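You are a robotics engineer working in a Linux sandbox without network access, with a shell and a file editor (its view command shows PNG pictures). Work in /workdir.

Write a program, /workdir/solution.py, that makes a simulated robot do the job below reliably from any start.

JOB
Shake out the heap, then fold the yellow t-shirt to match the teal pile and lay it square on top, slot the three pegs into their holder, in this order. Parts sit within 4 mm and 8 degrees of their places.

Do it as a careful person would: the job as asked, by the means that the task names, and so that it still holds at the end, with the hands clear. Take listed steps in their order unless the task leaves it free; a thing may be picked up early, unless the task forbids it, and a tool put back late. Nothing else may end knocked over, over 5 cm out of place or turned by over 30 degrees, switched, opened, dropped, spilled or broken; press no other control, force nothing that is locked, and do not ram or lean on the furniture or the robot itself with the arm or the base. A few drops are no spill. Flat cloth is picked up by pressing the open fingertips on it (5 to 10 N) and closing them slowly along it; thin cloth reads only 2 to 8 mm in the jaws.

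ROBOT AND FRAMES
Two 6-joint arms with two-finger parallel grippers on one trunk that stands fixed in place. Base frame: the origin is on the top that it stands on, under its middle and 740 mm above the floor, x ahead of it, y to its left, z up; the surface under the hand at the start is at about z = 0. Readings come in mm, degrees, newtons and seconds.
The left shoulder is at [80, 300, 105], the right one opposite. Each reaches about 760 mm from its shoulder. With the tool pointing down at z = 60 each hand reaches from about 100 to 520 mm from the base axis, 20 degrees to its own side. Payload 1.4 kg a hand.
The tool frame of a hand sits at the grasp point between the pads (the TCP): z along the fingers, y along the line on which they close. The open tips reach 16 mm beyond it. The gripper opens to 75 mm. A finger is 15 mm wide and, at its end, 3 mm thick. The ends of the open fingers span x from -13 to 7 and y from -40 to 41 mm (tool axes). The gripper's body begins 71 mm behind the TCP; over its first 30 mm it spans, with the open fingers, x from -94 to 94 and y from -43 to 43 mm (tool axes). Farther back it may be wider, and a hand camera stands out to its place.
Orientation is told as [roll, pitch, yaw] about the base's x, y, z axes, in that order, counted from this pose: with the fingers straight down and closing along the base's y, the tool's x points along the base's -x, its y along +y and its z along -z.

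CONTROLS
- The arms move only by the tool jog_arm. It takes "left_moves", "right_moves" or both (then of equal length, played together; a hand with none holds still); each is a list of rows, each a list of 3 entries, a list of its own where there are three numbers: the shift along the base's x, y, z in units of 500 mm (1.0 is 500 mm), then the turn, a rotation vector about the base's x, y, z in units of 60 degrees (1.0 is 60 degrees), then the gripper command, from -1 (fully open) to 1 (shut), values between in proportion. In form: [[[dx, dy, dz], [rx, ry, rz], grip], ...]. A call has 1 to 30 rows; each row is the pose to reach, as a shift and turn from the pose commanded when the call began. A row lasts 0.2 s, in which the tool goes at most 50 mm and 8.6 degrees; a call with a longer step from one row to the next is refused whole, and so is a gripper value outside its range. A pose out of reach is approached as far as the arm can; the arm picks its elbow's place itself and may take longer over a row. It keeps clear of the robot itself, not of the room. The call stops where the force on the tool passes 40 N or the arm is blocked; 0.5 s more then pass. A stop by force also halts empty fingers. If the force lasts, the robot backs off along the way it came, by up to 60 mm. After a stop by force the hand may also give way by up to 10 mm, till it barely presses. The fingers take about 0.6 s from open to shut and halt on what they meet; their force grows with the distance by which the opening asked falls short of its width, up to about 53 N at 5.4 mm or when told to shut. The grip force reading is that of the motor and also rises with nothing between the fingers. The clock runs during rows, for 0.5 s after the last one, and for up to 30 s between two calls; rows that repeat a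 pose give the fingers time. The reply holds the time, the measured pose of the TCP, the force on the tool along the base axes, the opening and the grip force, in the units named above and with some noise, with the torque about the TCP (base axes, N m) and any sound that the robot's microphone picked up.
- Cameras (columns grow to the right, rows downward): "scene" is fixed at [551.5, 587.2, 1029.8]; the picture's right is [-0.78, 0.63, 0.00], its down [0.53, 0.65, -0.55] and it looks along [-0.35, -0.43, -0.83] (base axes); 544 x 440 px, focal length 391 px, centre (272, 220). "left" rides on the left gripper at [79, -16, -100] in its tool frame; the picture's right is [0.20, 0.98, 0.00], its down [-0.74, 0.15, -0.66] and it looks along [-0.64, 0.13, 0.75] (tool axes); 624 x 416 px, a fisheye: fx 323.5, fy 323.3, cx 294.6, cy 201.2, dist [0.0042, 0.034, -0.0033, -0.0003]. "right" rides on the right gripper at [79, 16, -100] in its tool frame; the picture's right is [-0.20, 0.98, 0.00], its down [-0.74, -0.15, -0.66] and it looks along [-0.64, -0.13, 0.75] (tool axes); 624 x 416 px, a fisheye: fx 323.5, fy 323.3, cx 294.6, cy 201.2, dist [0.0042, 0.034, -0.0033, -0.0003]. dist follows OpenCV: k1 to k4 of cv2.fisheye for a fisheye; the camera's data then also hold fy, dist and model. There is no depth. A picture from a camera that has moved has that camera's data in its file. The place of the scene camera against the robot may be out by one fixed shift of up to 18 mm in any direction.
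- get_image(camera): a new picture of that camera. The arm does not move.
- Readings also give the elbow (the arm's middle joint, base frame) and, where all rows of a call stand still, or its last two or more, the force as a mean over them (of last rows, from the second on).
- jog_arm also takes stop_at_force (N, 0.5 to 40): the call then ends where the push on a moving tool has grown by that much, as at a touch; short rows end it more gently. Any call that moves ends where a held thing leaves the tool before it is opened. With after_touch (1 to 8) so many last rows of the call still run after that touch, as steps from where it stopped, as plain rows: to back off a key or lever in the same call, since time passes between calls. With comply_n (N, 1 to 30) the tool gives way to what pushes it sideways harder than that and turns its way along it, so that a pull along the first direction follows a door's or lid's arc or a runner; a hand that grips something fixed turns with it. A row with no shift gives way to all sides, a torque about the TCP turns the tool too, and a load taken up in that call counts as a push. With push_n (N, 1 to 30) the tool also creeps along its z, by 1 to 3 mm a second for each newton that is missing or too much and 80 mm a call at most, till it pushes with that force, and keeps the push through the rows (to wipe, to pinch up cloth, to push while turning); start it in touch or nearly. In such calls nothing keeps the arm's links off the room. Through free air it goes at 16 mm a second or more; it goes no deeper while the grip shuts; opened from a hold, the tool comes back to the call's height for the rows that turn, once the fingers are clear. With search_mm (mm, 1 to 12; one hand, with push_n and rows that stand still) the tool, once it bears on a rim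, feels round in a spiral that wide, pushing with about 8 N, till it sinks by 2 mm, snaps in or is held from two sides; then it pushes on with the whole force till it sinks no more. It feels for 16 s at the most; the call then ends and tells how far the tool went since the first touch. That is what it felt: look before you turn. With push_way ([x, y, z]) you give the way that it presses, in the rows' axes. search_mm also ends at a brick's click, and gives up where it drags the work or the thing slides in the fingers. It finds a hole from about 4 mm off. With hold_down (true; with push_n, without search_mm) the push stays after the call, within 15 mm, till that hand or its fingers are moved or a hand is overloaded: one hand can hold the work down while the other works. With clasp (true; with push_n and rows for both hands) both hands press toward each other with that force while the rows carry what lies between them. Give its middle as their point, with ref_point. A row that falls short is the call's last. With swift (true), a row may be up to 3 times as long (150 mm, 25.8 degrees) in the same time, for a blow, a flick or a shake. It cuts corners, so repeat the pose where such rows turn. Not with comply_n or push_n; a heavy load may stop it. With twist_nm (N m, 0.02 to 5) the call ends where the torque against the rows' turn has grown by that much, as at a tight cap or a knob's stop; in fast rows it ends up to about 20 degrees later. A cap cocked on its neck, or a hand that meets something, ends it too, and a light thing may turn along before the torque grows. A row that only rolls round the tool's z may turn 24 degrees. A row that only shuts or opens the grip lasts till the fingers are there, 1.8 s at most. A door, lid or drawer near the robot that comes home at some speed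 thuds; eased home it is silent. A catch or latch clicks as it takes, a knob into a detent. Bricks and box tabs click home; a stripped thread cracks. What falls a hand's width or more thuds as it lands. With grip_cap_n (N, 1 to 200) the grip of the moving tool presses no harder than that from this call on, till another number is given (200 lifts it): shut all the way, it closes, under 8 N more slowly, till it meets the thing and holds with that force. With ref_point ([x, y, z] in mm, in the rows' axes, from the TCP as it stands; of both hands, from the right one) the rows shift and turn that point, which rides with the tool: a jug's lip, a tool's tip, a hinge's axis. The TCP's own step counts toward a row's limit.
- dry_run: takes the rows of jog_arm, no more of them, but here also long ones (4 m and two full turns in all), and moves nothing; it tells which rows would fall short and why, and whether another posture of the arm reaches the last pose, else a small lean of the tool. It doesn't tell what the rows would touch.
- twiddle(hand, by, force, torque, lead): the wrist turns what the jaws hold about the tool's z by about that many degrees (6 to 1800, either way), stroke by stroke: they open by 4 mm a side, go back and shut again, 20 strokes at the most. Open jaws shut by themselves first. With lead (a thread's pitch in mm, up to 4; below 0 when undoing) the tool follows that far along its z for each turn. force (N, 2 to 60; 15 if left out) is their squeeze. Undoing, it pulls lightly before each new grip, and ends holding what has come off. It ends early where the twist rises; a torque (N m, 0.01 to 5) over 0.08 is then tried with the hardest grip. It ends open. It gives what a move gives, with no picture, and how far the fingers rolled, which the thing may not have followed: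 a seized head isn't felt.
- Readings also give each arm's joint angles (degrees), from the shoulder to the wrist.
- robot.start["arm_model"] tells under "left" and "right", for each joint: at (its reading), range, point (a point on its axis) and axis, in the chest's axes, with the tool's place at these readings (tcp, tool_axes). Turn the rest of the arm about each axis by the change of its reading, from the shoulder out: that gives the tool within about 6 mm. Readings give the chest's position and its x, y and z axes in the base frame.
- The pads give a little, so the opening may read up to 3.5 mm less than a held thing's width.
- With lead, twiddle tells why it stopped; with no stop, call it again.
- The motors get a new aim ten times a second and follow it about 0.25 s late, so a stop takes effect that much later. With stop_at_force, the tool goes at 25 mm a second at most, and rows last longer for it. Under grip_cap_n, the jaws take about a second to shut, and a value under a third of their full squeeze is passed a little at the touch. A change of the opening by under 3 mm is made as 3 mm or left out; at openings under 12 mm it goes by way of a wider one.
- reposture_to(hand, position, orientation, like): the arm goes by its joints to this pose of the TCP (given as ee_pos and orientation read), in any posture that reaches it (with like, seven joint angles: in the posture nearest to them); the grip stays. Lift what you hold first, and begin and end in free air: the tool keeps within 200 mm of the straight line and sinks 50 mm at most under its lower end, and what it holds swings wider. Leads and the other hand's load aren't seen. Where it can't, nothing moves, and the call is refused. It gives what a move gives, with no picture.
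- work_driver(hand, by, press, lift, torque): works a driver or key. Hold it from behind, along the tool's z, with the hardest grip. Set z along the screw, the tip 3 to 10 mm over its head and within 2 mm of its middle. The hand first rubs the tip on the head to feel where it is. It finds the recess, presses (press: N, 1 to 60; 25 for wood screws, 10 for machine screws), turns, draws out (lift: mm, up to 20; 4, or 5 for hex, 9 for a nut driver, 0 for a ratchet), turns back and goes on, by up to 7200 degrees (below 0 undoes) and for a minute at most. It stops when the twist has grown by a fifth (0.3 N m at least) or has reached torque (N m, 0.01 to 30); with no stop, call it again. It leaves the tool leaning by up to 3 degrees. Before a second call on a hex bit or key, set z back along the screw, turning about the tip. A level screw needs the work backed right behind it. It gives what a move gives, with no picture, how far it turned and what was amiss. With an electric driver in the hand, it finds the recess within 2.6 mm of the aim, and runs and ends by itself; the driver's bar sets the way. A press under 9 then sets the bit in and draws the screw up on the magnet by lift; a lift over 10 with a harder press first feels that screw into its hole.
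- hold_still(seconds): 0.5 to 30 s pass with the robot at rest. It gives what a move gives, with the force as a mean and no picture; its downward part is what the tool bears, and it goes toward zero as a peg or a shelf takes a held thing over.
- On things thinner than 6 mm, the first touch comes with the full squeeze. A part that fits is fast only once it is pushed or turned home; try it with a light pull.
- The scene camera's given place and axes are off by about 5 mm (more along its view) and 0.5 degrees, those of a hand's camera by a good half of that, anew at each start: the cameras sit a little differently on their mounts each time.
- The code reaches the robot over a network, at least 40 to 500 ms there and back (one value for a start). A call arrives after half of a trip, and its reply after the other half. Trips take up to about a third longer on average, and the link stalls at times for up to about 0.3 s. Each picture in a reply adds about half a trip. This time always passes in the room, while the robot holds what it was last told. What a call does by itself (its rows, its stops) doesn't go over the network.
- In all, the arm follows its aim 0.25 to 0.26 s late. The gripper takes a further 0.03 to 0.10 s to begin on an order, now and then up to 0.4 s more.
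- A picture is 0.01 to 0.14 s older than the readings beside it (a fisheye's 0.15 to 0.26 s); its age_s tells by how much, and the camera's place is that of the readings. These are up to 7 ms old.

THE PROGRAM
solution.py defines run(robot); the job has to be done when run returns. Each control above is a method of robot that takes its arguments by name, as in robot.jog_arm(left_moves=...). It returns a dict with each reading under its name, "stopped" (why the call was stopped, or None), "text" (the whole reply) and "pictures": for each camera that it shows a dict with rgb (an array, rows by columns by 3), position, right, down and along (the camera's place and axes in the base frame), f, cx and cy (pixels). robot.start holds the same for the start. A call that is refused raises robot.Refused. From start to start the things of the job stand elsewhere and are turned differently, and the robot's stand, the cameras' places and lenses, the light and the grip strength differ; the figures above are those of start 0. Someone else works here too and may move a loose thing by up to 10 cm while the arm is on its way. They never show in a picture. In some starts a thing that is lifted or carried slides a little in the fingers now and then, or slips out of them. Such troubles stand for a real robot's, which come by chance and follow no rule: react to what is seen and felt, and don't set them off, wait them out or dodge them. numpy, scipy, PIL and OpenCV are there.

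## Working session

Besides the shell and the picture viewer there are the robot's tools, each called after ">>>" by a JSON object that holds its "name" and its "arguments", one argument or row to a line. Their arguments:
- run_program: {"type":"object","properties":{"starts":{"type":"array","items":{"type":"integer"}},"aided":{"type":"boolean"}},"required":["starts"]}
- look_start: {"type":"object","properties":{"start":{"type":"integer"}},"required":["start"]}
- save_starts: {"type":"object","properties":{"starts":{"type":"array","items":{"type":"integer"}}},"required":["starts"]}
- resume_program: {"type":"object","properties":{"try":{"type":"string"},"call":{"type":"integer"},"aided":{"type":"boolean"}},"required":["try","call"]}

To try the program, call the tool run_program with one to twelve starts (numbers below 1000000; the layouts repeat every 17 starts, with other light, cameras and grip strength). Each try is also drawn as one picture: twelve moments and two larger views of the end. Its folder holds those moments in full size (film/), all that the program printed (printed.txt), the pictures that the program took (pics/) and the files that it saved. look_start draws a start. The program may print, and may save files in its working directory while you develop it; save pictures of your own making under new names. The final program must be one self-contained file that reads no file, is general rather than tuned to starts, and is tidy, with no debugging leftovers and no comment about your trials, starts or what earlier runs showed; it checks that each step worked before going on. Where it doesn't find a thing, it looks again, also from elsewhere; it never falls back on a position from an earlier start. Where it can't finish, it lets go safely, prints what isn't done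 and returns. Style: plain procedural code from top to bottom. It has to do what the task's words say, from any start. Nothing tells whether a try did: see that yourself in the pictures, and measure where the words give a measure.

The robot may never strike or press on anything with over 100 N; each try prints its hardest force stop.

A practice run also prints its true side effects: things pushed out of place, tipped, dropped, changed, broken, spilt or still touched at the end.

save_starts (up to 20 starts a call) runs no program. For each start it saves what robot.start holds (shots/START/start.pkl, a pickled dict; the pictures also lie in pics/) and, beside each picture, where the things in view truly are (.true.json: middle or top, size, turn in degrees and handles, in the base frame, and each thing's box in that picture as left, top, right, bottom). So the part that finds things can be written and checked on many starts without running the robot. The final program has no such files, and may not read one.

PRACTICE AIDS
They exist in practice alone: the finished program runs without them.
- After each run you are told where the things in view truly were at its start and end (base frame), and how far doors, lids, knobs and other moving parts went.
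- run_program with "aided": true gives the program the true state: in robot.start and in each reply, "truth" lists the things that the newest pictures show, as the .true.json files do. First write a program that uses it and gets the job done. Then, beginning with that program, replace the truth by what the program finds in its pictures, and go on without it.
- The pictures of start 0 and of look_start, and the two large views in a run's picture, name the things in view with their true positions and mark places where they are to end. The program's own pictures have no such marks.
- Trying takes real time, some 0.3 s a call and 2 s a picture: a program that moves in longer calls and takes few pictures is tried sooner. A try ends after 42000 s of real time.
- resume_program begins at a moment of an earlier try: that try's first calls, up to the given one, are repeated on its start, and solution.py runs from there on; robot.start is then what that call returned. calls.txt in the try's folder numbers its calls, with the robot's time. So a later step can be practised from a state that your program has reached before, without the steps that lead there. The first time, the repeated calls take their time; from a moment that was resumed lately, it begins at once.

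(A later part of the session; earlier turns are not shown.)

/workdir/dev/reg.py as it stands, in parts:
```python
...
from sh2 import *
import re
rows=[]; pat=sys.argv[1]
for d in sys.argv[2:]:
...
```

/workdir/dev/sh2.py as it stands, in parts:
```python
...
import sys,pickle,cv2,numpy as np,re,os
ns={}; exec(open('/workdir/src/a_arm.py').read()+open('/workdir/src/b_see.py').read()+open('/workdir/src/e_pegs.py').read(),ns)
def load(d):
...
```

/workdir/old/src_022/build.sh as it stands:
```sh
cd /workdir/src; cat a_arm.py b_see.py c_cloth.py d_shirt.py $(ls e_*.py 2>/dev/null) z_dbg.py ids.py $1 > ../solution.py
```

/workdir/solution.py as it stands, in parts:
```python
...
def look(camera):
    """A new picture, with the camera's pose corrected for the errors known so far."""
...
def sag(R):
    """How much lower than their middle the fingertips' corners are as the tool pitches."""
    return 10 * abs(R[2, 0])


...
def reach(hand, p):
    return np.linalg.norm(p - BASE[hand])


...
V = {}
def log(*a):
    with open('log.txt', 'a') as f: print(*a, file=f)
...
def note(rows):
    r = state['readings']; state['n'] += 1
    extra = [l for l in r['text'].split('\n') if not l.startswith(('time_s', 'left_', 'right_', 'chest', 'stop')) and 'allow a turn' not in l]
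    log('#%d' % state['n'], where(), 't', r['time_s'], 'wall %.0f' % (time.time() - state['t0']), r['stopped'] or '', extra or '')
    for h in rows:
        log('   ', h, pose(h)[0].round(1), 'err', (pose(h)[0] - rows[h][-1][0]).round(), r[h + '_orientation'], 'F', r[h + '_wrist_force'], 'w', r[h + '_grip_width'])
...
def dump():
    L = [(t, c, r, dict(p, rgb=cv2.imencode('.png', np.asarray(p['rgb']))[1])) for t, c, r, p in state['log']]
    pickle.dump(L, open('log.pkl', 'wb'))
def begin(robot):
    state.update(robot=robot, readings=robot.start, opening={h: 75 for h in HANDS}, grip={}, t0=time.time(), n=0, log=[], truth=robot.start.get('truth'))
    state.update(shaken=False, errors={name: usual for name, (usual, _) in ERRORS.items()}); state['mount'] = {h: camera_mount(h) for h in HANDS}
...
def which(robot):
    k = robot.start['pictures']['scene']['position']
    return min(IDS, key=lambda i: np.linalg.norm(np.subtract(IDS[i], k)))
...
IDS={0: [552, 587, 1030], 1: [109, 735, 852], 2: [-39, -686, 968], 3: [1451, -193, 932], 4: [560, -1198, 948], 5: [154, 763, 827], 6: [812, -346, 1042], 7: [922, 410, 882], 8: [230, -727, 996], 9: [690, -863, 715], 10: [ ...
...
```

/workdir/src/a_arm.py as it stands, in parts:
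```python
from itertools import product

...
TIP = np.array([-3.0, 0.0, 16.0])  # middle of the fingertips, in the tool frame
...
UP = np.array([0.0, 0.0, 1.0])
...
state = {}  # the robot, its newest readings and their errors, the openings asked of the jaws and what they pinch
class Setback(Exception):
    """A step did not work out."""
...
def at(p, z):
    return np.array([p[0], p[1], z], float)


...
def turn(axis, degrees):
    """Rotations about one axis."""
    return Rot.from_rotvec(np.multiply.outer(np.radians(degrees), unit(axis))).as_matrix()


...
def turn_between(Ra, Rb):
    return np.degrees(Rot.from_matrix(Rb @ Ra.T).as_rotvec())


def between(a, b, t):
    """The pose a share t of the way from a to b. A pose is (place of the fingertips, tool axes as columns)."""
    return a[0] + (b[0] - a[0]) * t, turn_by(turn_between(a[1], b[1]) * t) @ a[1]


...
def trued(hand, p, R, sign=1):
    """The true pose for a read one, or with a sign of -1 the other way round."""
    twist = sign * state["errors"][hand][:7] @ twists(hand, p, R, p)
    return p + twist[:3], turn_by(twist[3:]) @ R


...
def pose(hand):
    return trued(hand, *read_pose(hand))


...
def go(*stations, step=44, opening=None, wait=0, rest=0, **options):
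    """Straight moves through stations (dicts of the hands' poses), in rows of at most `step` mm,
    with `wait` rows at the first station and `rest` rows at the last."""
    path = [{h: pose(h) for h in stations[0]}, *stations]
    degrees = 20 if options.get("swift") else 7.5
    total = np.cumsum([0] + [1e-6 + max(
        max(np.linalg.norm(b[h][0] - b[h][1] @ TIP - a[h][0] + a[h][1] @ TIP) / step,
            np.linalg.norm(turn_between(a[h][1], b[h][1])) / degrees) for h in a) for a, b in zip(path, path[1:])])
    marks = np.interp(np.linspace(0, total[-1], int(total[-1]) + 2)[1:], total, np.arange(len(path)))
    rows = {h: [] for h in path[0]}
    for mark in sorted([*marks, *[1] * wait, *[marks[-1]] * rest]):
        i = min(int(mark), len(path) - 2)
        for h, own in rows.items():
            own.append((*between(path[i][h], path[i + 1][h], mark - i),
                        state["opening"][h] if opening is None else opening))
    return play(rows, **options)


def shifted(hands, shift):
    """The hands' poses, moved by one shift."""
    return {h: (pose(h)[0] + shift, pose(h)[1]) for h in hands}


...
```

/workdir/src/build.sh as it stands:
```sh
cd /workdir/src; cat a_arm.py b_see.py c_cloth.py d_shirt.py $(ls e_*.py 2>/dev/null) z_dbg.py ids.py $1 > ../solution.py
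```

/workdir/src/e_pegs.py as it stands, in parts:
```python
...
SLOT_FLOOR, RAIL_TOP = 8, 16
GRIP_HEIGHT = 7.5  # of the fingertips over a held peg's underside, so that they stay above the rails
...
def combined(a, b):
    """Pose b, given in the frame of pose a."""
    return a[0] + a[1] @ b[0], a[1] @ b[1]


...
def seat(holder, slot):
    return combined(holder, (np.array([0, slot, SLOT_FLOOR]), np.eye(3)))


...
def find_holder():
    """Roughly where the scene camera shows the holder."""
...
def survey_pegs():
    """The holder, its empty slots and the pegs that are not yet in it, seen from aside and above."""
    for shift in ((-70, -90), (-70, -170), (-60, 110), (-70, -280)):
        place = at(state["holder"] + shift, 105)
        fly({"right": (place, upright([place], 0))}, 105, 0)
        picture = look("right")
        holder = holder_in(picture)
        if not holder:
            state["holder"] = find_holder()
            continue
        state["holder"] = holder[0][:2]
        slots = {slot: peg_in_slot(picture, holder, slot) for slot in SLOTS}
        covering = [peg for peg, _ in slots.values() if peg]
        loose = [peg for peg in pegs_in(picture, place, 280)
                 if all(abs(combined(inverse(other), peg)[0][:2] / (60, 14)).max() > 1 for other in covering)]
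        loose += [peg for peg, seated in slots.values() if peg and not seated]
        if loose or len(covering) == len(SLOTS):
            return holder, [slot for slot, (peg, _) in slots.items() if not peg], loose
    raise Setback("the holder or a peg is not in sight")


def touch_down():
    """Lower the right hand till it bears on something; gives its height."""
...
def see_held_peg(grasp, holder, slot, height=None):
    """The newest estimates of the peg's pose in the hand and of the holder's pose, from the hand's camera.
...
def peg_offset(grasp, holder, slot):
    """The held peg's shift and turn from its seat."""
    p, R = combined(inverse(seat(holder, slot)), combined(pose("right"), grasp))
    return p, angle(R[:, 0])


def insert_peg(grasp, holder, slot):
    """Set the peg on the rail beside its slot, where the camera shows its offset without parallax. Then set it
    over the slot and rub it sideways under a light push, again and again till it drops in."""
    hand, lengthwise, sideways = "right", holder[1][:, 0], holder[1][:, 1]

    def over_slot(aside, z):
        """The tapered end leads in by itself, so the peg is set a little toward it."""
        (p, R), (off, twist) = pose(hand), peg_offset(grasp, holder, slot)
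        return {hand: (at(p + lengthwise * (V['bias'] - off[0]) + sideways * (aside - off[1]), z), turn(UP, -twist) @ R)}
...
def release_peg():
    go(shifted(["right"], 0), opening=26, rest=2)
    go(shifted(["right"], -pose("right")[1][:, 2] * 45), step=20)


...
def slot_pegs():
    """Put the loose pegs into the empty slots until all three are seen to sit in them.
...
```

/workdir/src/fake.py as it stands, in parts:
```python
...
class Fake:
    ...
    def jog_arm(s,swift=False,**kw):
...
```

View /tmp/a.png

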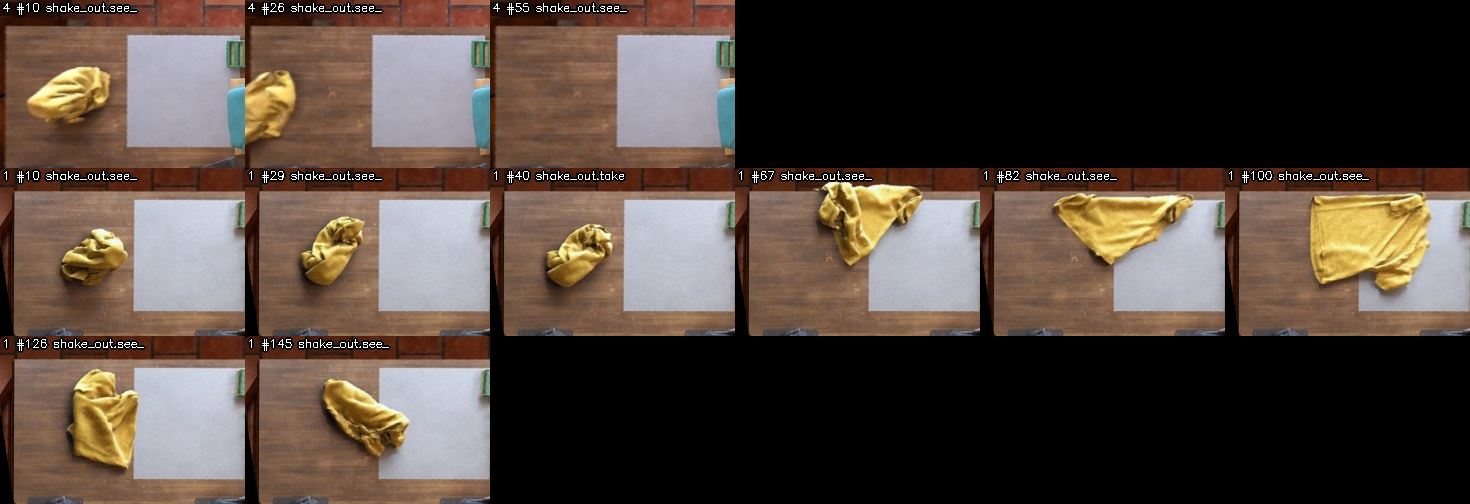

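```bash
cd /workdir; cp -r src old/src_023; python - <<'E'
import re
def sub(f,a,b,cnt=1):
    s=open(f).read(); assert s.count(a)>=1,(f,a); open(f,'w').write(s.replace(a,b) if cnt==0 else s.replace(a,b,cnt))
def redef(f,name,new):
    s=open(f).read(); m=re.search(r'^def %s\(.*?(?=^\n\n\S|\Z)'%name,s,re.S|re.M); assert m,name
    open(f,'w').write(s[:m.start()]+new.lstrip('\n')+s[m.end():])
A='src/a_arm.py'
sub(A,'from itertools import product','import re\nfrom itertools import product')
redef(A,'play','''
def rows_between(a, b, step, degrees):
    """How many rows of at most this step and turn lie between two stations (dicts of the hands' poses)."""
    return max(max(np.linalg.norm(b[h][0] - b[h][1] @ TIP - a[h][0] + a[h][1] @ TIP) / step,
                   np.linalg.norm(turn_between(a[h][1], b[h][1])) / degrees) for h in a)


def play(rows, **options):
    """Play each hand's rows of (place, axes, opening); tells why they were stopped, if they were.

    A row that an arm cannot take ends a call. The next call then leads on to the row behind it.
    """
    origin, pace = {h: pose(h) for h in rows}, 3 if options.get("swift") else 1
    while all(rows.values()):
        lead = int(rows_between(origin, {h: own[0] for h, own in rows.items()}, 47 * pace, 8 * pace))
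        call = {h: [*[(*between(origin[h], own[0], (k + 1) / (lead + 1)), own[0][2]) for k in range(lead)], *own][:30]
                for h, own in rows.items()}
        moves = {}
        for hand, own in call.items():
            p0, R0 = trued(hand, *origin[hand], -1)
            moves[hand + "_moves"] = []
            for place, axes, opening in own:
                p, R = trued(hand, place, axes, -1)
                moves[hand + "_moves"].append([((p - R @ TIP - p0 + R0 @ TIP) / 500).tolist(),
                                               (turn_between(R0, R) / 60).tolist(),
                                               float(np.clip(1 - opening / 37.5, -1, 1))])
                state["opening"][hand] = opening
        reply = state["readings"] = state["robot"].jog_arm(**moves, **options)
        note(call)  #dbg
        if reply["stopped"]:
            return reply["stopped"]
        short = re.search(r"out of reach.*?row (\\d+)", reply["text"])
        origin = {h: pose(h) if short else call[h][-1][:2] for h in rows}
        rows = {h: own[max(1, (int(short[1]) if short else 30) - lead):] for h, own in rows.items()}
    return None
''')
sub(A,'''    total = np.cumsum([0] + [1e-6 + max(
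        max(np.linalg.norm(b[h][0] - b[h][1] @ TIP - a[h][0] + a[h][1] @ TIP) / step,
            np.linalg.norm(turn_between(a[h][1], b[h][1])) / degrees) for h in a) for a, b in zip(path, path[1:])])
''','''    total = np.cumsum([0] + [1e-6 + rows_between(a, b, step, degrees) for a, b in zip(path, path[1:])])
''')
P='src/e_pegs.py'
redef(P,'insert_peg','''
def rest_on_rail(grasp, holder, slot, side):
    """Set the peg on the rail to one side of its slot, where the camera shows its offset without parallax."""
    hand = "right"

    def over_rail(z):
        (p, R), (off, twist) = pose(hand), peg_offset(grasp, holder, slot)
        return {hand: (at(p + holder[1] @ ([2, 7 * side, 0] - off * [1, 1, 0]), z), turn(UP, -twist) @ R)}

    p, R = pose(hand)
    clear = max(p[2] + 15, SLOT_FLOOR + GRIP_HEIGHT + sag(R) + 30)
    go({hand: (at(p, clear), R)}, step=20)
    for _ in range(4):
        go(over_rail(clear), step=30)
        grasp, holder = see_held_peg(grasp, holder, slot)
        if np.linalg.norm(over_rail(clear)[hand][0] - pose(hand)[0]) < 6:
            break
    go(over_rail(pose(hand)[0][2] - np.clip(peg_offset(grasp, holder, slot)[0][2] - 10, 8, 20)), step=12)
    touch_down()
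    return see_held_peg(grasp, holder, slot, RAIL_TOP - SLOT_FLOOR)


def corner_first(grasp, holder, slot, side):
    """Dip a corner of the peg into the slot, slide it to the slot's near end and then to one side, and set the peg
    upright there; tells by how much it has sunk."""
    hand = "right"
    (p, R), twist = pose(hand), peg_offset(grasp, holder, slot)[1]
    origin, axes = seat(holder, slot)
    corner = combined(combined((p, R), grasp), (np.array([-38, 6.5 * side, 0]), np.eye(3)))[0]

    def tipped(x, y, rise, roll, pitch):
        swing = turn(axes[:, 0], -side * roll) @ turn(axes[:, 1], -pitch) @ turn(UP, -twist)
        place = at(origin + axes @ [x, side * y, RAIL_TOP - SLOT_FLOOR], corner[2] + rise)
        return {hand: (place + swing @ (p - corner), swing @ R)}

    roll, pitch, x, y = V['roll'], V['pitch'], V['cx'], V['cy']
    go(shifted([hand], UP * 12), tipped(x + 3, y - 3, 10, roll, pitch), step=8)
    go(tipped(x, y, 2, roll, pitch), step=5)
    rise = touch_down() - tipped(x, y, 0, roll, pitch)[hand][0][2]
    log('  dipped', round(rise, 1), (pose(hand)[0] - tipped(x, y, rise, roll, pitch)[hand][0]).round(1)); look(hand)  #dbg
    go(tipped(V['ex'], y, rise, roll, pitch), tipped(V['ex'], y, rise, roll, 0), tipped(V['ex'], V['ey'], rise, roll, 0),
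       tipped(-40, 8, rise, 0, 0), step=V['sstep'], rest=3, push_n=V['ipush'], push_way=[0, 0, -1])
    log('  SANK', round(p[2] - pose(hand)[0][2], 1), 'at', peg_offset(grasp, holder, slot)[0].round(1)); look(hand)  #dbg
    return p[2] - pose(hand)[0][2]


def insert_peg(grasp, holder, slot):
    for _ in range(4):
        side = state["side"] = -state["side"]
        grasp, holder = rest_on_rail(grasp, holder, slot, -side)
        if corner_first(grasp, holder, slot, side) > V['sunk']:
            return release_peg()
    raise Setback("the peg does not go into its slot")
''')
sub(P,'    state["holder"] = find_holder()\n    for _ in range(V','    state.update(holder=find_holder(), side=1)\n    for _ in range(V')
E
cat > src/job24.py <<'E'
def job():
    slot_pegs()
def run(robot):
    begin(robot); V.update(VAR[which(robot)]); log(V)
    try: job()
    except Setback as e: log('STOPPED', e); print('STOPPED', e); look('scene')
    finally: dump()
DEF = dict(pegs=1, tpush=7, aside=6, roll=18, pitch=5, cx=-36, cy=2, ex=-45, ey=12, sstep=3, ipush=4, sunk=4.5, prounds=5)
VAR = {i: dict(DEF) for i in IDS}
for i, d in {1: dict(roll=24), 2: dict(ipush=6), 4: dict(pitch=7), 6: dict(roll=12), 8: dict(sstep=2), 13: dict(ipush=3), 15: dict(roll=24, pitch=7), 16: dict(ey=10, ex=-43)}.items(): VAR[i].update(d)
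E
sh src/build.sh job24.py; python -c "import ast;ast.parse(open('solution.py').read())"; grep -n "def play" -A32 solution.py | tail -8; grep -n "def insert_peg" -A12 solution.py
```

```text
261-        origin = {h: pose(h) if short else call[h][-1][:2] for h in rows}
262-        rows = {h: own[max(1, (int(short[1]) if short else 30) - lead):] for h, own in rows.items()}
263-    return None
264-
265-
266-def go(*stations, step=44, opening=None, wait=0, rest=0, **options):
267-    """Straight moves through stations (dicts of the hands' poses), in rows of at most `step` mm,
268-    with `wait` rows at the first station and `rest` rows at the last."""
1517:def insert_peg(grasp, holder, slot):
1518-    for _ in range(4):
1519-        side = state["side"] = -state["side"]
1520-        grasp, holder = rest_on_rail(grasp, holder, slot, -side)
1521-        if corner_first(grasp, holder, slot, side) > V['sunk']:
1522-            return release_peg()
1523-    raise Setback("the peg does not go into its slot")
1524-
1525-
1526-def release_peg():
1527-    go(shifted(["right"], 0), opening=26, rest=2)
1528-    go(shifted(["right"], -pose("right")[1][:, 2] * 45), step=20)
1529-
```

>>> {"name": "run_program", "arguments": {
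  "starts": [0,1,2,3,4,5,6,8,12,13,15,16],
  "aided": true
}}

```text
start 0: the program ran to its end; ended at 206 s after 156 calls; force stops 0; side effects: none; picture: runs/024_start0/film.png
truly, at the start (base frame, mm): yellow t-shirt middle [357.0, 336.0, 33.0], its own corners (two of the hem, then the upper outer ends) [[292.0, 333.0, 2.0], [347.0, 331.0, 1.0], [385.0, 238.0, 1.0], [300.0, 414.0, 6.0]], the middle of its top edge [439.0, 330.0, 2.0], 20% lying open; peg holder middle [497.0, -245.0, 8.0], turned 90.0 degrees; red peg middle [495.0, -444.0, 17.0], turned 80.0 degrees; red peg middle [503.0, -398.0, 17.0], turned 80.0 degrees; red peg middle [511.0, -351.0, 17.0], turned 80.0 degrees; folded teal t-shirt middle [282.0, -361.0, 39.0], turned 92.0 degrees; folded teal t-shirt middle [283.0, -365.0, 18.0], turned 90.0 degrees; laundry board middle [285.0, -364.0, 4.0], turned 91.0 degrees; clothes peg board middle [503.0, -398.0, 4.0], turned 80.0 degrees; checked napkin middle [223.0, -572.0, 25.0], its own corners [[254.0, -575.0, 1.0], [195.0, -499.0, 5.0], [148.0, -575.0, 39.0], [313.0, -604.0, 2.0]], 20% lying open
truly, at the end (base frame, mm): yellow t-shirt middle [357.0, 336.0, 33.0], its own corners (two of the hem, then the upper outer ends) [[292.0, 333.0, 2.0], [347.0, 331.0, 1.0], [385.0, 238.0, 1.0], [300.0, 414.0, 6.0]], the middle of its top edge [439.0, 330.0, 2.0], 20% lying open; peg holder middle [486.0, -245.0, 8.0], turned 89.0 degrees; red peg middle [485.0, -246.0, 17.0], turned 89.0 degrees; red peg middle [485.0, -274.0, 17.0], turned 89.0 degrees; red peg middle [485.0, -216.0, 17.0], turned 90.0 degrees; folded teal t-shirt middle [282.0, -361.0, 39.0], turned 92.0 degrees; clothes peg board middle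 [503.0, -398.0, 4.0], turned 80.0 degrees; folded teal t-shirt middle [283.0, -365.0, 18.0], turned 90.0 degrees; laundry board middle [285.0, -364.0, 4.0], turned 91.0 degrees; checked napkin middle [223.0, -572.0, 25.0], its own corners [[254.0, -575.0, 1.0], [195.0, -499.0, 5.0], [148.0, -575.0, 39.0], [313.0, -604.0, 2.0]], 20% lying open
Trying again, as the peg does not go into its slot

start 1: the program ran to its end; ended at 262 s after 171 calls; force stops 0; side effects: none; picture: runs/024_start1/film.png
truly, at the start (base frame, mm): yellow t-shirt middle [347.0, 174.0, 33.0], its own corners (two of the hem, then the upper outer ends) [[412.0, 177.0, 2.0], [357.0, 179.0, 1.0], [319.0, 272.0, 1.0], [404.0, 96.0, 6.0]], the middle of its top edge [265.0, 180.0, 2.0], 20% lying open; peg holder middle [500.0, -392.0, 8.0], turned 86.0 degrees; red peg middle [501.0, -587.0, 17.0], turned 93.0 degrees; red peg middle [498.0, -540.0, 17.0], turned 93.0 degrees; red peg middle [496.0, -493.0, 17.0], turned 93.0 degrees; folded teal t-shirt middle [275.0, -494.0, 39.0], turned 96.0 degrees; folded teal t-shirt middle [274.0, -501.0, 18.0], turned 93.0 degrees; laundry board middle [278.0, -497.0, 4.0], turned 95.0 degrees; checked napkin middle [223.0, -722.0, 25.0], its own corners [[254.0, -725.0, 1.0], [195.0, -649.0, 5.0], [148.0, -725.0, 39.0], [313.0, -754.0, 2.0]], 20% lying open; clothes peg board middle [498.0, -540.0, 4.0], turned 93.0 degrees
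truly, at the end (base frame, mm): yellow t-shirt middle [347.0, 174.0, 33.0], its own corners (two of the hem, then the upper outer ends) [[412.0, 177.0, 2.0], [357.0, 179.0, 1.0], [319.0, 272.0, 1.0], [404.0, 96.0, 6.0]], the middle of its top edge [265.0, 180.0, 2.0], 20% lying open; peg holder middle [491.0, -388.0, 8.0], turned 84.0 degrees; red peg middle [486.0, -418.0, 17.0], turned 83.0 degrees; red peg middle [489.0, -388.0, 17.0], turned 84.0 degrees; red peg middle [492.0, -358.0, 17.0], turned 84.0 degrees; clothes peg board middle [499.0, -540.0, 4.0], turned 93.0 degrees; folded teal t-shirt middle [275.0, -494.0, 39.0], turned 96.0 degrees; folded teal t-shirt middle [274.0, -501.0, 18.0], turned 93.0 degrees; laundry board middle [278.0, -497.0, 4.0], turned 95.0 degrees; checked napkin middle [223.0, -722.0, 25.0], its own corners [[254.0, -725.0, 1.0], [195.0, -649.0, 5.0], [148.0, -725.0, 39.0], [313.0, -754.0, 2.0]], 20% lying open
Trying again, as the peg does not go into its slot

start 2: the program ran to its end; ended at 395 s after 272 calls; force stops 0; side effects: none; picture: runs/024_start2/film.png
truly, at the start (base frame, mm): yellow t-shirt middle [357.0, 186.0, 33.0], its own corners (two of the hem, then the upper outer ends) [[292.0, 183.0, 2.0], [347.0, 181.0, 1.0], [385.0, 88.0, 1.0], [300.0, 264.0, 6.0]], the middle of its top edge [439.0, 180.0, 2.0], 20% lying open; peg holder middle [494.0, -391.0, 8.0], turned 91.0 degrees; red peg middle [490.0, -585.0, 17.0], turned 87.0 degrees; red peg middle [493.0, -538.0, 17.0], turned 87.0 degrees; red peg middle [495.0, -491.0, 17.0], turned 87.0 degrees; folded teal t-shirt middle [284.0, -519.0, 39.0], turned 90.0 degrees; folded teal t-shirt middle [285.0, -522.0,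 18.0], turned 88.0 degrees; laundry board middle [287.0, -522.0, 4.0], turned 89.0 degrees; checked napkin middle [223.0, -722.0, 25.0], its own corners [[254.0, -725.0, 1.0], [195.0, -649.0, 5.0], [148.0, -725.0, 39.0], [313.0, -754.0, 2.0]], 20% lying open; clothes peg board middle [493.0, -538.0, 4.0], turned 87.0 degrees
truly, at the end (base frame, mm): yellow t-shirt middle [357.0, 186.0, 33.0], its own corners (two of the hem, then the upper outer ends) [[292.0, 183.0, 2.0], [347.0, 181.0, 1.0], [385.0, 88.0, 1.0], [300.0, 264.0, 6.0]], the middle of its top edge [439.0, 180.0, 2.0], 20% lying open; peg holder middle [490.0, -390.0, 8.0], turned 90.0 degrees; red peg middle [480.0, -290.0, 9.0], turned 90.0 degrees; red peg middle [490.0, -420.0, 17.0], turned 90.0 degrees; red peg middle [489.0, -360.0, 17.0], turned 90.0 degrees; clothes peg board middle [493.0, -538.0, 4.0], turned 87.0 degrees; folded teal t-shirt middle [284.0, -519.0, 39.0], turned 90.0 degrees; folded teal t-shirt middle [285.0, -522.0, 18.0], turned 88.0 degrees; laundry board middle [287.0, -522.0, 4.0], turned 89.0 degrees
Trying again, as the peg does not go into its slot
Trying again, as the holder is not where it was seen
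Trying again, as the peg does not go into its slot
STOPPED not all pegs are in the holder

start 3: the program ran to its end; ended at 329 s after 254 calls; force stops 0; side effects: none; picture: runs/024_start3/film.png
truly, at the start (base frame, mm): yellow t-shirt middle [357.0, 186.0, 33.0], its own corners (two of the hem, then the upper outer ends) [[292.0, 183.0, 2.0], [347.0, 181.0, 1.0], [385.0, 88.0, 1.0], [300.0, 264.0, 6.0]], the middle of its top edge [439.0, 180.0, 2.0], 20% lying open; peg holder middle [493.0, -392.0, 8.0], turned 84.0 degrees; red peg middle [497.0, -587.0, 17.0], turned 90.0 degrees; red peg middle [497.0, -540.0, 17.0], turned 90.0 degrees; red peg middle [497.0, -493.0, 17.0], turned 90.0 degrees; folded teal t-shirt middle [282.0, -498.0, 39.0], turned 91.0 degrees; folded teal t-shirt middle [284.0, -501.0, 18.0], turned 89.0 degrees; laundry board middle [285.0, -501.0, 4.0], turned 90.0 degrees; checked napkin middle [223.0, -722.0, 25.0], its own corners [[254.0, -725.0, 1.0], [195.0, -649.0, 5.0], [148.0, -725.0, 39.0], [313.0, -754.0, 2.0]], 20% lying open; clothes peg board middle [497.0, -540.0, 4.0], turned 90.0 degrees; goods board middle [282.0, 325.0, -236.0], turned 90.0 degrees; seeder beak board middle [257.0, -625.0, -232.0], turned 90.0 degrees; cup board middle [337.0, 130.0, -225.0], turned 90.0 degrees; seeder cover board middle [257.0, -365.0, -230.0], turned 90.0 degrees
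truly, at the end (base frame, mm): yellow t-shirt middle [357.0, 186.0, 33.0], its own corners (two of the hem, then the upper outer ends) [[292.0, 183.0, 2.0], [347.0, 181.0, 1.0], [385.0, 88.0, 1.0], [300.0, 264.0, 6.0]], the middle of its top edge [439.0, 180.0, 2.0], 20% lying open; peg holder middle [483.0, -384.0, 8.0], turned 82.0 degrees; red peg middle [481.0, -384.0, 17.0], turned 82.0 degrees; red peg middle [477.0, -414.0, 17.0], turned 82.0 degrees; red peg middle [485.0, -354.0, 17.0], turned 82.0 degrees; clothes peg board middle [497.0, -540.0, 4.0], turned 90.0 degrees; folded teal t-shirt middle [282.0, -498.0, 39.0], turned 91.0 degrees; folded teal t-shirt middle [284.0, -501.0, 18.0], turned 89.0 degrees; laundry board middle [285.0, -501.0, 4.0], turned 90.0 degrees; seeder cover board middle [257.0, -365.0, -230.0], turned 90.0 degrees; checked napkin middle [223.0, -722.0, 25.0], its own corners [[254.0, -725.0, 1.0], [195.0, -649.0, 5.0], [148.0, -725.0, 39.0], [313.0, -754.0, 2.0]], 20% lying open; seeder beak board middle [257.0, -625.0, -232.0], turned 90.0 degrees
Trying again, as the peg does not go into its slot
Trying again, as the peg does not go into its slot
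STOPPED not all pegs are in the holder

start 4: the program ran to its end; ended at 291 s after 232 calls; force stops 0; side effects: none; picture: runs/024_start4/film.png
truly, at the start (base frame, mm): yellow t-shirt middle [347.0, 174.0, 33.0], its own corners (two of the hem, then the upper outer ends) [[412.0, 177.0, 2.0], [357.0, 179.0, 1.0], [319.0, 272.0, 1.0], [404.0, 96.0, 6.0]], the middle of its top edge [265.0, 180.0, 2.0], 20% lying open; peg holder middle [497.0, -395.0, 8.0], turned 90.0 degrees; red peg middle [499.0, -588.0, 17.0], turned 90.0 degrees; red peg middle [499.0, -541.0, 17.0], turned 90.0 degrees; red peg middle [499.0, -494.0, 17.0], turned 90.0 degrees; folded teal t-shirt middle [277.0, -469.0, 39.0], turned 95.0 degrees; folded teal t-shirt middle [276.0, -475.0, 18.0], turned 93.0 degrees; laundry board middle [280.0, -471.0, 4.0], turned 94.0 degrees; checked napkin middle [223.0, -722.0, 25.0], its own corners [[254.0, -725.0, 1.0], [195.0, -649.0, 5.0], [148.0, -725.0, 39.0], [313.0, -754.0, 2.0]], 20% lying open; clothes peg board middle [499.0, -541.0, 4.0], turned 90.0 degrees
truly, at the end (base frame, mm): yellow t-shirt middle [347.0, 174.0, 33.0], its own corners (two of the hem, then the upper outer ends) [[412.0, 177.0, 2.0], [357.0, 179.0, 1.0], [319.0, 272.0, 1.0], [404.0, 96.0, 6.0]], the middle of its top edge [265.0, 180.0, 2.0], 20% lying open; peg holder middle [489.0, -404.0, 8.0], turned 90.0 degrees; red peg middle [487.0, -404.0, 17.0], turned 90.0 degrees; red peg middle [488.0, -373.0, 17.0], turned 90.0 degrees; red peg middle [489.0, -433.0, 17.0], turned 90.0 degrees; clothes peg board middle [499.0, -541.0, 4.0], turned 90.0 degrees; folded teal t-shirt middle [276.0, -475.0, 18.0], turned 93.0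 degrees; folded teal t-shirt middle [277.0, -469.0, 39.0], turned 95.0 degrees; laundry board middle [280.0, -471.0, 4.0], turned 94.0 degrees; checked napkin middle [223.0, -722.0, 25.0], its own corners [[254.0, -725.0, 1.0], [195.0, -649.0, 5.0], [148.0, -725.0, 39.0], [313.0, -754.0, 2.0]], 20% lying open
Trying again, as the peg does not go into its slot
Trying again, as the peg does not go into its slot
STOPPED not all pegs are in the holder

start 5: the program ran to its end; ended at 323 s after 243 calls; force stops 0; side effects: none; picture: runs/024_start5/film.png
truly, at the start (base frame, mm): yellow t-shirt middle [357.0, 186.0, 33.0], its own corners (two of the hem, then the upper outer ends) [[292.0, 183.0, 2.0], [347.0, 181.0, 1.0], [385.0, 88.0, 1.0], [300.0, 264.0, 6.0]], the middle of its top edge [439.0, 180.0, 2.0], 20% lying open; peg holder middle [497.0, -395.0, 8.0], turned 90.0 degrees; red peg middle [505.0, -593.0, 17.0], turned 95.0 degrees; red peg middle [500.0, -546.0, 17.0], turned 95.0 degrees; red peg middle [496.0, -500.0, 17.0], turned 95.0 degrees; folded teal t-shirt middle [282.0, -486.0, 39.0], turned 89.0 degrees; folded teal t-shirt middle [284.0, -488.0, 18.0], turned 87.0 degrees; laundry board middle [285.0, -489.0, 4.0], turned 88.0 degrees; checked napkin middle [223.0, -722.0, 25.0], its own corners [[254.0, -725.0, 1.0], [195.0, -649.0, 5.0], [148.0, -725.0, 39.0], [313.0, -754.0, 2.0]], 20% lying open; clothes peg board middle [500.0, -546.0, 4.0], turned 95.0 degrees
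truly, at the end (base frame, mm): yellow t-shirt middle [357.0, 186.0, 33.0], its own corners (two of the hem, then the upper outer ends) [[292.0, 183.0, 2.0], [347.0, 181.0, 1.0], [385.0, 88.0, 1.0], [300.0, 264.0, 6.0]], the middle of its top edge [439.0, 180.0, 2.0], 20% lying open; peg holder middle [483.0, -388.0, 8.0], turned 88.0 degrees; red peg middle [481.0, -387.0, 17.0], turned 87.0 degrees; red peg middle [480.0, -417.0, 17.0], turned 87.0 degrees; red peg middle [482.0, -358.0, 17.0], turned 87.0 degrees; clothes peg board middle [500.0, -546.0, 4.0], turned 95.0 degrees; folded teal t-shirt middle [282.0, -486.0, 39.0], turned 89.0 degrees; folded teal t-shirt middle [284.0, -488.0, 18.0], turned 87.0 degrees; laundry board middle [285.0, -489.0, 4.0], turned 88.0 degrees; checked napkin middle [223.0, -722.0, 25.0], its own corners [[254.0, -725.0, 1.0], [195.0, -649.0, 5.0], [148.0, -725.0, 39.0], [313.0, -754.0, 2.0]], 20% lying open
Trying again, as the peg does not go into its slot
Trying again, as the holder is not where it was seen
STOPPED not all pegs are in the holder

start 6: the program ran to its end; ended at 429 s after 303 calls; force stops 0; side effects: none; picture: runs/024_start6/film.png
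truly, at the start (base frame, mm): yellow t-shirt middle [357.0, 186.0, 33.0], its own corners (two of the hem, then the upper outer ends) [[292.0, 183.0, 2.0], [347.0, 181.0, 1.0], [385.0, 88.0, 1.0], [300.0, 264.0, 6.0]], the middle of its top edge [439.0, 180.0, 2.0], 20% lying open; peg holder middle [497.0, -395.0, 8.0], turned 90.0 degrees; red peg middle [497.0, -587.0, 17.0], turned 90.0 degrees; red peg middle [497.0, -540.0, 17.0], turned 90.0 degrees; red peg middle [497.0, -493.0, 17.0], turned 90.0 degrees; folded teal t-shirt middle [287.0, -481.0, 39.0], turned 87.0 degrees; folded teal t-shirt middle [288.0, -481.0, 18.0], turned 85.0 degrees; laundry board middle [289.0, -484.0, 4.0], turned 86.0 degrees; checked napkin middle [223.0, -722.0, 25.0], its own corners [[254.0, -725.0, 1.0], [195.0, -649.0, 5.0], [148.0, -725.0, 39.0], [313.0, -754.0, 2.0]], 20% lying open; clothes peg board middle [497.0, -540.0, 4.0], turned 90.0 degrees
truly, at the end (base frame, mm): yellow t-shirt middle [357.0, 186.0, 33.0], its own corners (two of the hem, then the upper outer ends) [[292.0, 183.0, 2.0], [347.0, 181.0, 1.0], [385.0, 88.0, 1.0], [300.0, 264.0, 6.0]], the middle of its top edge [439.0, 180.0, 2.0], 20% lying open; peg holder middle [480.0, -390.0, 8.0], turned 86.0 degrees; red peg middle [497.0, -587.0, 17.0], turned 90.0 degrees; red peg middle [476.0, -420.0, 17.0], turned 85.0 degrees; red peg middle [481.0, -360.0, 17.0], turned 86.0 degrees; clothes peg board middle [497.0, -540.0, 4.0], turned 90.0 degrees; folded teal t-shirt middle [287.0, -481.0, 39.0], turned 87.0 degrees; folded teal t-shirt middle [288.0, -481.0, 18.0], turned 85.0 degrees; laundry board middle [289.0, -484.0, 4.0], turned 86.0 degrees; checked napkin middle [223.0,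 -722.0, 25.0], its own corners [[254.0, -725.0, 1.0], [195.0, -649.0, 5.0], [148.0, -725.0, 39.0], [313.0, -754.0, 2.0]], 20% lying open
Trying again, as the peg does not go into its slot
Trying again, as the peg does not go into its slot
Trying again, as the peg does not go into its slot
STOPPED not all pegs are in the holder

start 8: the program ran to its end; ended at 179 s after 143 calls; force stops 0; side effects: none; picture: runs/024_start8/film.png
truly, at the start (base frame, mm): yellow t-shirt middle [347.0, 174.0, 33.0], its own corners (two of the hem, then the upper outer ends) [[412.0, 177.0, 2.0], [357.0, 179.0, 1.0], [319.0, 272.0, 1.0], [404.0, 96.0, 6.0]], the middle of its top edge [265.0, 180.0, 2.0], 20% lying open; peg holder middle [497.0, -396.0, 8.0], turned 86.0 degrees; red peg middle [497.0, -587.0, 17.0], turned 90.0 degrees; red peg middle [497.0, -540.0, 17.0], turned 90.0 degrees; red peg middle [497.0, -493.0, 17.0], turned 90.0 degrees; folded teal t-shirt middle [284.0, -476.0, 39.0], turned 95.0 degrees; folded teal t-shirt middle [283.0, -482.0, 18.0], turned 92.0 degrees; laundry board middle [287.0, -479.0, 4.0], turned 93.0 degrees; checked napkin middle [223.0, -722.0, 25.0], its own corners [[254.0, -725.0, 1.0], [195.0, -649.0, 5.0], [148.0, -725.0, 39.0], [313.0, -754.0, 2.0]], 20% lying open; clothes peg board middle [497.0, -540.0, 4.0], turned 90.0 degrees
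truly, at the end (base frame, mm): yellow t-shirt middle [347.0, 174.0, 33.0], its own corners (two of the hem, then the upper outer ends) [[412.0, 177.0, 2.0], [357.0, 179.0, 1.0], [319.0, 272.0, 1.0], [404.0, 96.0, 6.0]], the middle of its top edge [265.0, 180.0, 2.0], 20% lying open; peg holder middle [487.0, -404.0, 8.0], turned 85.0 degrees; red peg middle [497.0, -587.0, 17.0], turned 90.0 degrees; red peg middle [482.0, -434.0, 17.0], turned 85.0 degrees; red peg middle [468.0, -298.0, 9.0], turned 86.0 degrees; clothes peg board middle [497.0, -540.0, 4.0], turned 90.0 degrees; folded teal t-shirt middle [284.0, -476.0, 39.0], turned 95.0 degrees; folded teal t-shirt middle [283.0, -482.0, 18.0], turned 92.0 degrees; laundry board middle [287.0, -479.0, 4.0], turned 93.0 degrees
STOPPED not all pegs are in the holder

start 12: the program ran to its end; ended at 137 s after 98 calls; force stops 0; side effects: none; picture: runs/024_start12/film.png
truly, at the start (base frame, mm): yellow t-shirt middle [347.0, 324.0, 33.0], its own corners (two of the hem, then the upper outer ends) [[412.0, 327.0, 2.0], [357.0, 329.0, 1.0], [319.0, 422.0, 1.0], [404.0, 246.0, 6.0]], the middle of its top edge [265.0, 330.0, 2.0], 20% lying open; peg holder middle [513.0, -240.0, 8.0], turned 84.0 degrees; red peg middle [509.0, -446.0, 17.0], turned 88.0 degrees; red peg middle [511.0, -399.0, 17.0], turned 88.0 degrees; red peg middle [512.0, -352.0, 17.0], turned 88.0 degrees; folded teal t-shirt middle [280.0, -321.0, 39.0], turned 92.0 degrees; folded teal t-shirt middle [282.0, -325.0, 18.0], turned 89.0 degrees; laundry board middle [283.0, -324.0, 4.0], turned 91.0 degrees; clothes peg board middle [511.0, -399.0, 4.0], turned 88.0 degrees; checked napkin middle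 [223.0, -572.0, 25.0], its own corners [[254.0, -575.0, 1.0], [195.0, -499.0, 5.0], [148.0, -575.0, 39.0], [313.0, -604.0, 2.0]], 20% lying open
truly, at the end (base frame, mm): yellow t-shirt middle [347.0, 324.0, 33.0], its own corners (two of the hem, then the upper outer ends) [[412.0, 327.0, 2.0], [357.0, 329.0, 1.0], [319.0, 422.0, 1.0], [404.0, 246.0, 6.0]], the middle of its top edge [265.0, 330.0, 2.0], 20% lying open; peg holder middle [507.0, -240.0, 8.0], turned 84.0 degrees; red peg middle [502.0, -268.0, 17.0], turned 84.0 degrees; red peg middle [505.0, -239.0, 17.0], turned 84.0 degrees; red peg middle [509.0, -209.0, 17.0], turned 85.0 degrees; clothes peg board middle [511.0, -399.0, 4.0], turned 88.0 degrees; folded teal t-shirt middle [280.0, -321.0, 39.0], turned 92.0 degrees; folded teal t-shirt middle [282.0, -325.0, 18.0], turned 89.0 degrees; laundry board middle [283.0, -324.0, 4.0], turned 91.0 degrees; checked napkin middle [223.0, -572.0, 25.0], its own corners [[254.0, -575.0, 1.0], [195.0, -499.0, 5.0], [148.0, -575.0, 39.0], [313.0, -604.0, 2.0]], 20% lying open

start 13: the program ran to its end; ended at 359 s after 263 calls; force stops 0; side effects: none; picture: runs/024_start13/film.png
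truly, at the start (base frame, mm): yellow t-shirt middle [347.0, 174.0, 33.0], its own corners (two of the hem, then the upper outer ends) [[412.0, 177.0, 2.0], [357.0, 179.0, 1.0], [319.0, 272.0, 1.0], [404.0, 96.0, 6.0]], the middle of its top edge [265.0, 180.0, 2.0], 20% lying open; peg holder middle [505.0, -397.0, 8.0], turned 88.0 degrees; red peg middle [489.0, -597.0, 17.0], turned 89.0 degrees; red peg middle [489.0, -550.0, 17.0], turned 89.0 degrees; red peg middle [490.0, -503.0, 17.0], turned 89.0 degrees; folded teal t-shirt middle [279.0, -495.0, 39.0], turned 89.0 degrees; folded teal t-shirt middle [280.0, -497.0, 18.0], turned 87.0 degrees; laundry board middle [281.0, -498.0, 4.0], turned 88.0 degrees; checked napkin middle [223.0, -722.0, 25.0], its own corners [[254.0, -725.0, 1.0], [195.0, -649.0, 5.0], [148.0, -725.0, 39.0], [313.0, -754.0, 2.0]], 20% lying open; clothes peg board middle [489.0, -550.0, 4.0], turned 89.0 degrees
truly, at the end (base frame, mm): yellow t-shirt middle [347.0, 174.0, 33.0], its own corners (two of the hem, then the upper outer ends) [[412.0, 177.0, 2.0], [357.0, 179.0, 1.0], [319.0, 272.0, 1.0], [404.0, 96.0, 6.0]], the middle of its top edge [265.0, 180.0, 2.0], 20% lying open; peg holder middle [469.0, -393.0, 8.0], turned 93.0 degrees; red peg middle [467.0, -393.0, 17.0], turned 93.0 degrees; red peg middle [465.0, -363.0, 17.0], turned 93.0 degrees; red peg middle [469.0, -422.0, 17.0], turned 93.0 degrees; folded teal t-shirt middle [279.0, -495.0, 39.0], turned 89.0 degrees; clothes peg board middle [489.0, -550.0, 4.0], turned 89.0 degrees; folded teal t-shirt middle [280.0, -497.0, 18.0], turned 87.0 degrees; laundry board middle [281.0, -498.0, 4.0], turned 88.0 degrees; checked napkin middle [223.0,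 -722.0, 25.0], its own corners [[254.0, -725.0, 1.0], [195.0, -649.0, 5.0], [148.0, -725.0, 39.0], [313.0, -754.0, 2.0]], 20% lying open
Trying again, as the peg does not go into its slot

start 15: the program ran to its end; ended at 282 s after 216 calls; force stops 0; side effects: none; picture: runs/024_start15/film.png
truly, at the start (base frame, mm): yellow t-shirt middle [347.0, 174.0, 33.0], its own corners (two of the hem, then the upper outer ends) [[412.0, 177.0, 2.0], [357.0, 179.0, 1.0], [319.0, 272.0, 1.0], [404.0, 96.0, 6.0]], the middle of its top edge [265.0, 180.0, 2.0], 20% lying open; peg holder middle [497.0, -395.0, 8.0], turned 90.0 degrees; red peg middle [497.0, -587.0, 17.0], turned 90.0 degrees; red peg middle [497.0, -540.0, 17.0], turned 90.0 degrees; red peg middle [497.0, -493.0, 17.0], turned 90.0 degrees; folded teal t-shirt middle [290.0, -496.0, 39.0], turned 89.0 degrees; folded teal t-shirt middle [291.0, -498.0, 18.0], turned 87.0 degrees; laundry board middle [292.0, -499.0, 4.0], turned 88.0 degrees; checked napkin middle [223.0, -722.0, 25.0], its own corners [[254.0, -725.0, 1.0], [195.0, -649.0, 5.0], [148.0, -725.0, 39.0], [313.0, -754.0, 2.0]], 20% lying open; clothes peg board middle [497.0, -540.0, 4.0], turned 90.0 degrees
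truly, at the end (base frame, mm): yellow t-shirt middle [347.0, 174.0, 33.0], its own corners (two of the hem, then the upper outer ends) [[412.0, 177.0, 2.0], [357.0, 179.0, 1.0], [319.0, 272.0, 1.0], [404.0, 96.0, 6.0]], the middle of its top edge [265.0, 180.0, 2.0], 20% lying open; peg holder middle [488.0, -395.0, 8.0], turned 90.0 degrees; red peg middle [403.0, -296.0, 9.0], turned 90.0 degrees; red peg middle [488.0, -424.0, 17.0], turned 90.0 degrees; red peg middle [486.0, -366.0, 17.0], turned 90.0 degrees; clothes peg board middle [497.0, -540.0, 4.0], turned 90.0 degrees; folded teal t-shirt middle [290.0, -496.0, 39.0], turned 89.0 degrees; folded teal t-shirt middle [291.0, -498.0, 18.0], turned 87.0 degrees; laundry board middle [292.0, -499.0, 4.0], turned 88.0 degrees
Trying again, as the peg does not go into its slot
Trying again, as the peg does not go into its slot
Trying again, as the fingers missed the peg
STOPPED not all pegs are in the holder

start 16: the program ran to its end; ended at 257 s after 213 calls; force stops 0; side effects: none; picture: runs/024_start16/film.png
truly, at the start (base frame, mm): yellow t-shirt middle [347.0, 174.0, 33.0], its own corners (two of the hem, then the upper outer ends) [[412.0, 177.0, 2.0], [357.0, 179.0, 1.0], [319.0, 272.0, 1.0], [404.0, 96.0, 6.0]], the middle of its top edge [265.0, 180.0, 2.0], 20% lying open; peg holder middle [497.0, -395.0, 8.0], turned 90.0 degrees; red peg middle [507.0, -586.0, 17.0], turned 89.0 degrees; red peg middle [508.0, -539.0, 17.0], turned 89.0 degrees; red peg middle [508.0, -492.0, 17.0], turned 89.0 degrees; folded teal t-shirt middle [274.0, -451.0, 39.0], turned 97.0 degrees; folded teal t-shirt middle [274.0, -458.0, 18.0], turned 95.0 degrees; laundry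 board middle [278.0, -453.0, 4.0], turned 96.0 degrees; checked napkin middle [223.0, -722.0, 25.0], its own corners [[254.0, -725.0, 1.0], [195.0, -649.0, 5.0], [148.0, -725.0, 39.0], [313.0, -754.0, 2.0]], 20% lying open; clothes peg board middle [508.0, -539.0, 4.0], turned 89.0 degrees
truly, at the end (base frame, mm): yellow t-shirt middle [347.0, 174.0, 33.0], its own corners (two of the hem, then the upper outer ends) [[412.0, 177.0, 2.0], [357.0, 179.0, 1.0], [319.0, 272.0, 1.0], [404.0, 96.0, 6.0]], the middle of its top edge [265.0, 180.0, 2.0], 20% lying open; peg holder middle [489.0, -406.0, 8.0], turned 91.0 degrees; red peg middle [507.0, -586.0, 17.0], turned 89.0 degrees; red peg middle [441.0, -255.0, 9.0], turned 91.0 degrees; red peg middle [443.0, -303.0, 9.0], turned 91.0 degrees; folded teal t-shirt middle [274.0, -451.0, 39.0], turned 97.0 degrees; folded teal t-shirt middle [274.0, -458.0, 18.0], turned 95.0 degrees; laundry board middle [278.0, -453.0, 4.0], turned 96.0 degrees; clothes peg board middle [508.0, -539.0, 4.0], turned 89.0 degrees; mould tube middle [367.0, -130.0, -347.0], turned 90.0 degrees
Trying again, as the peg does not go into its slot
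STOPPED not all pegs are in the holder
```

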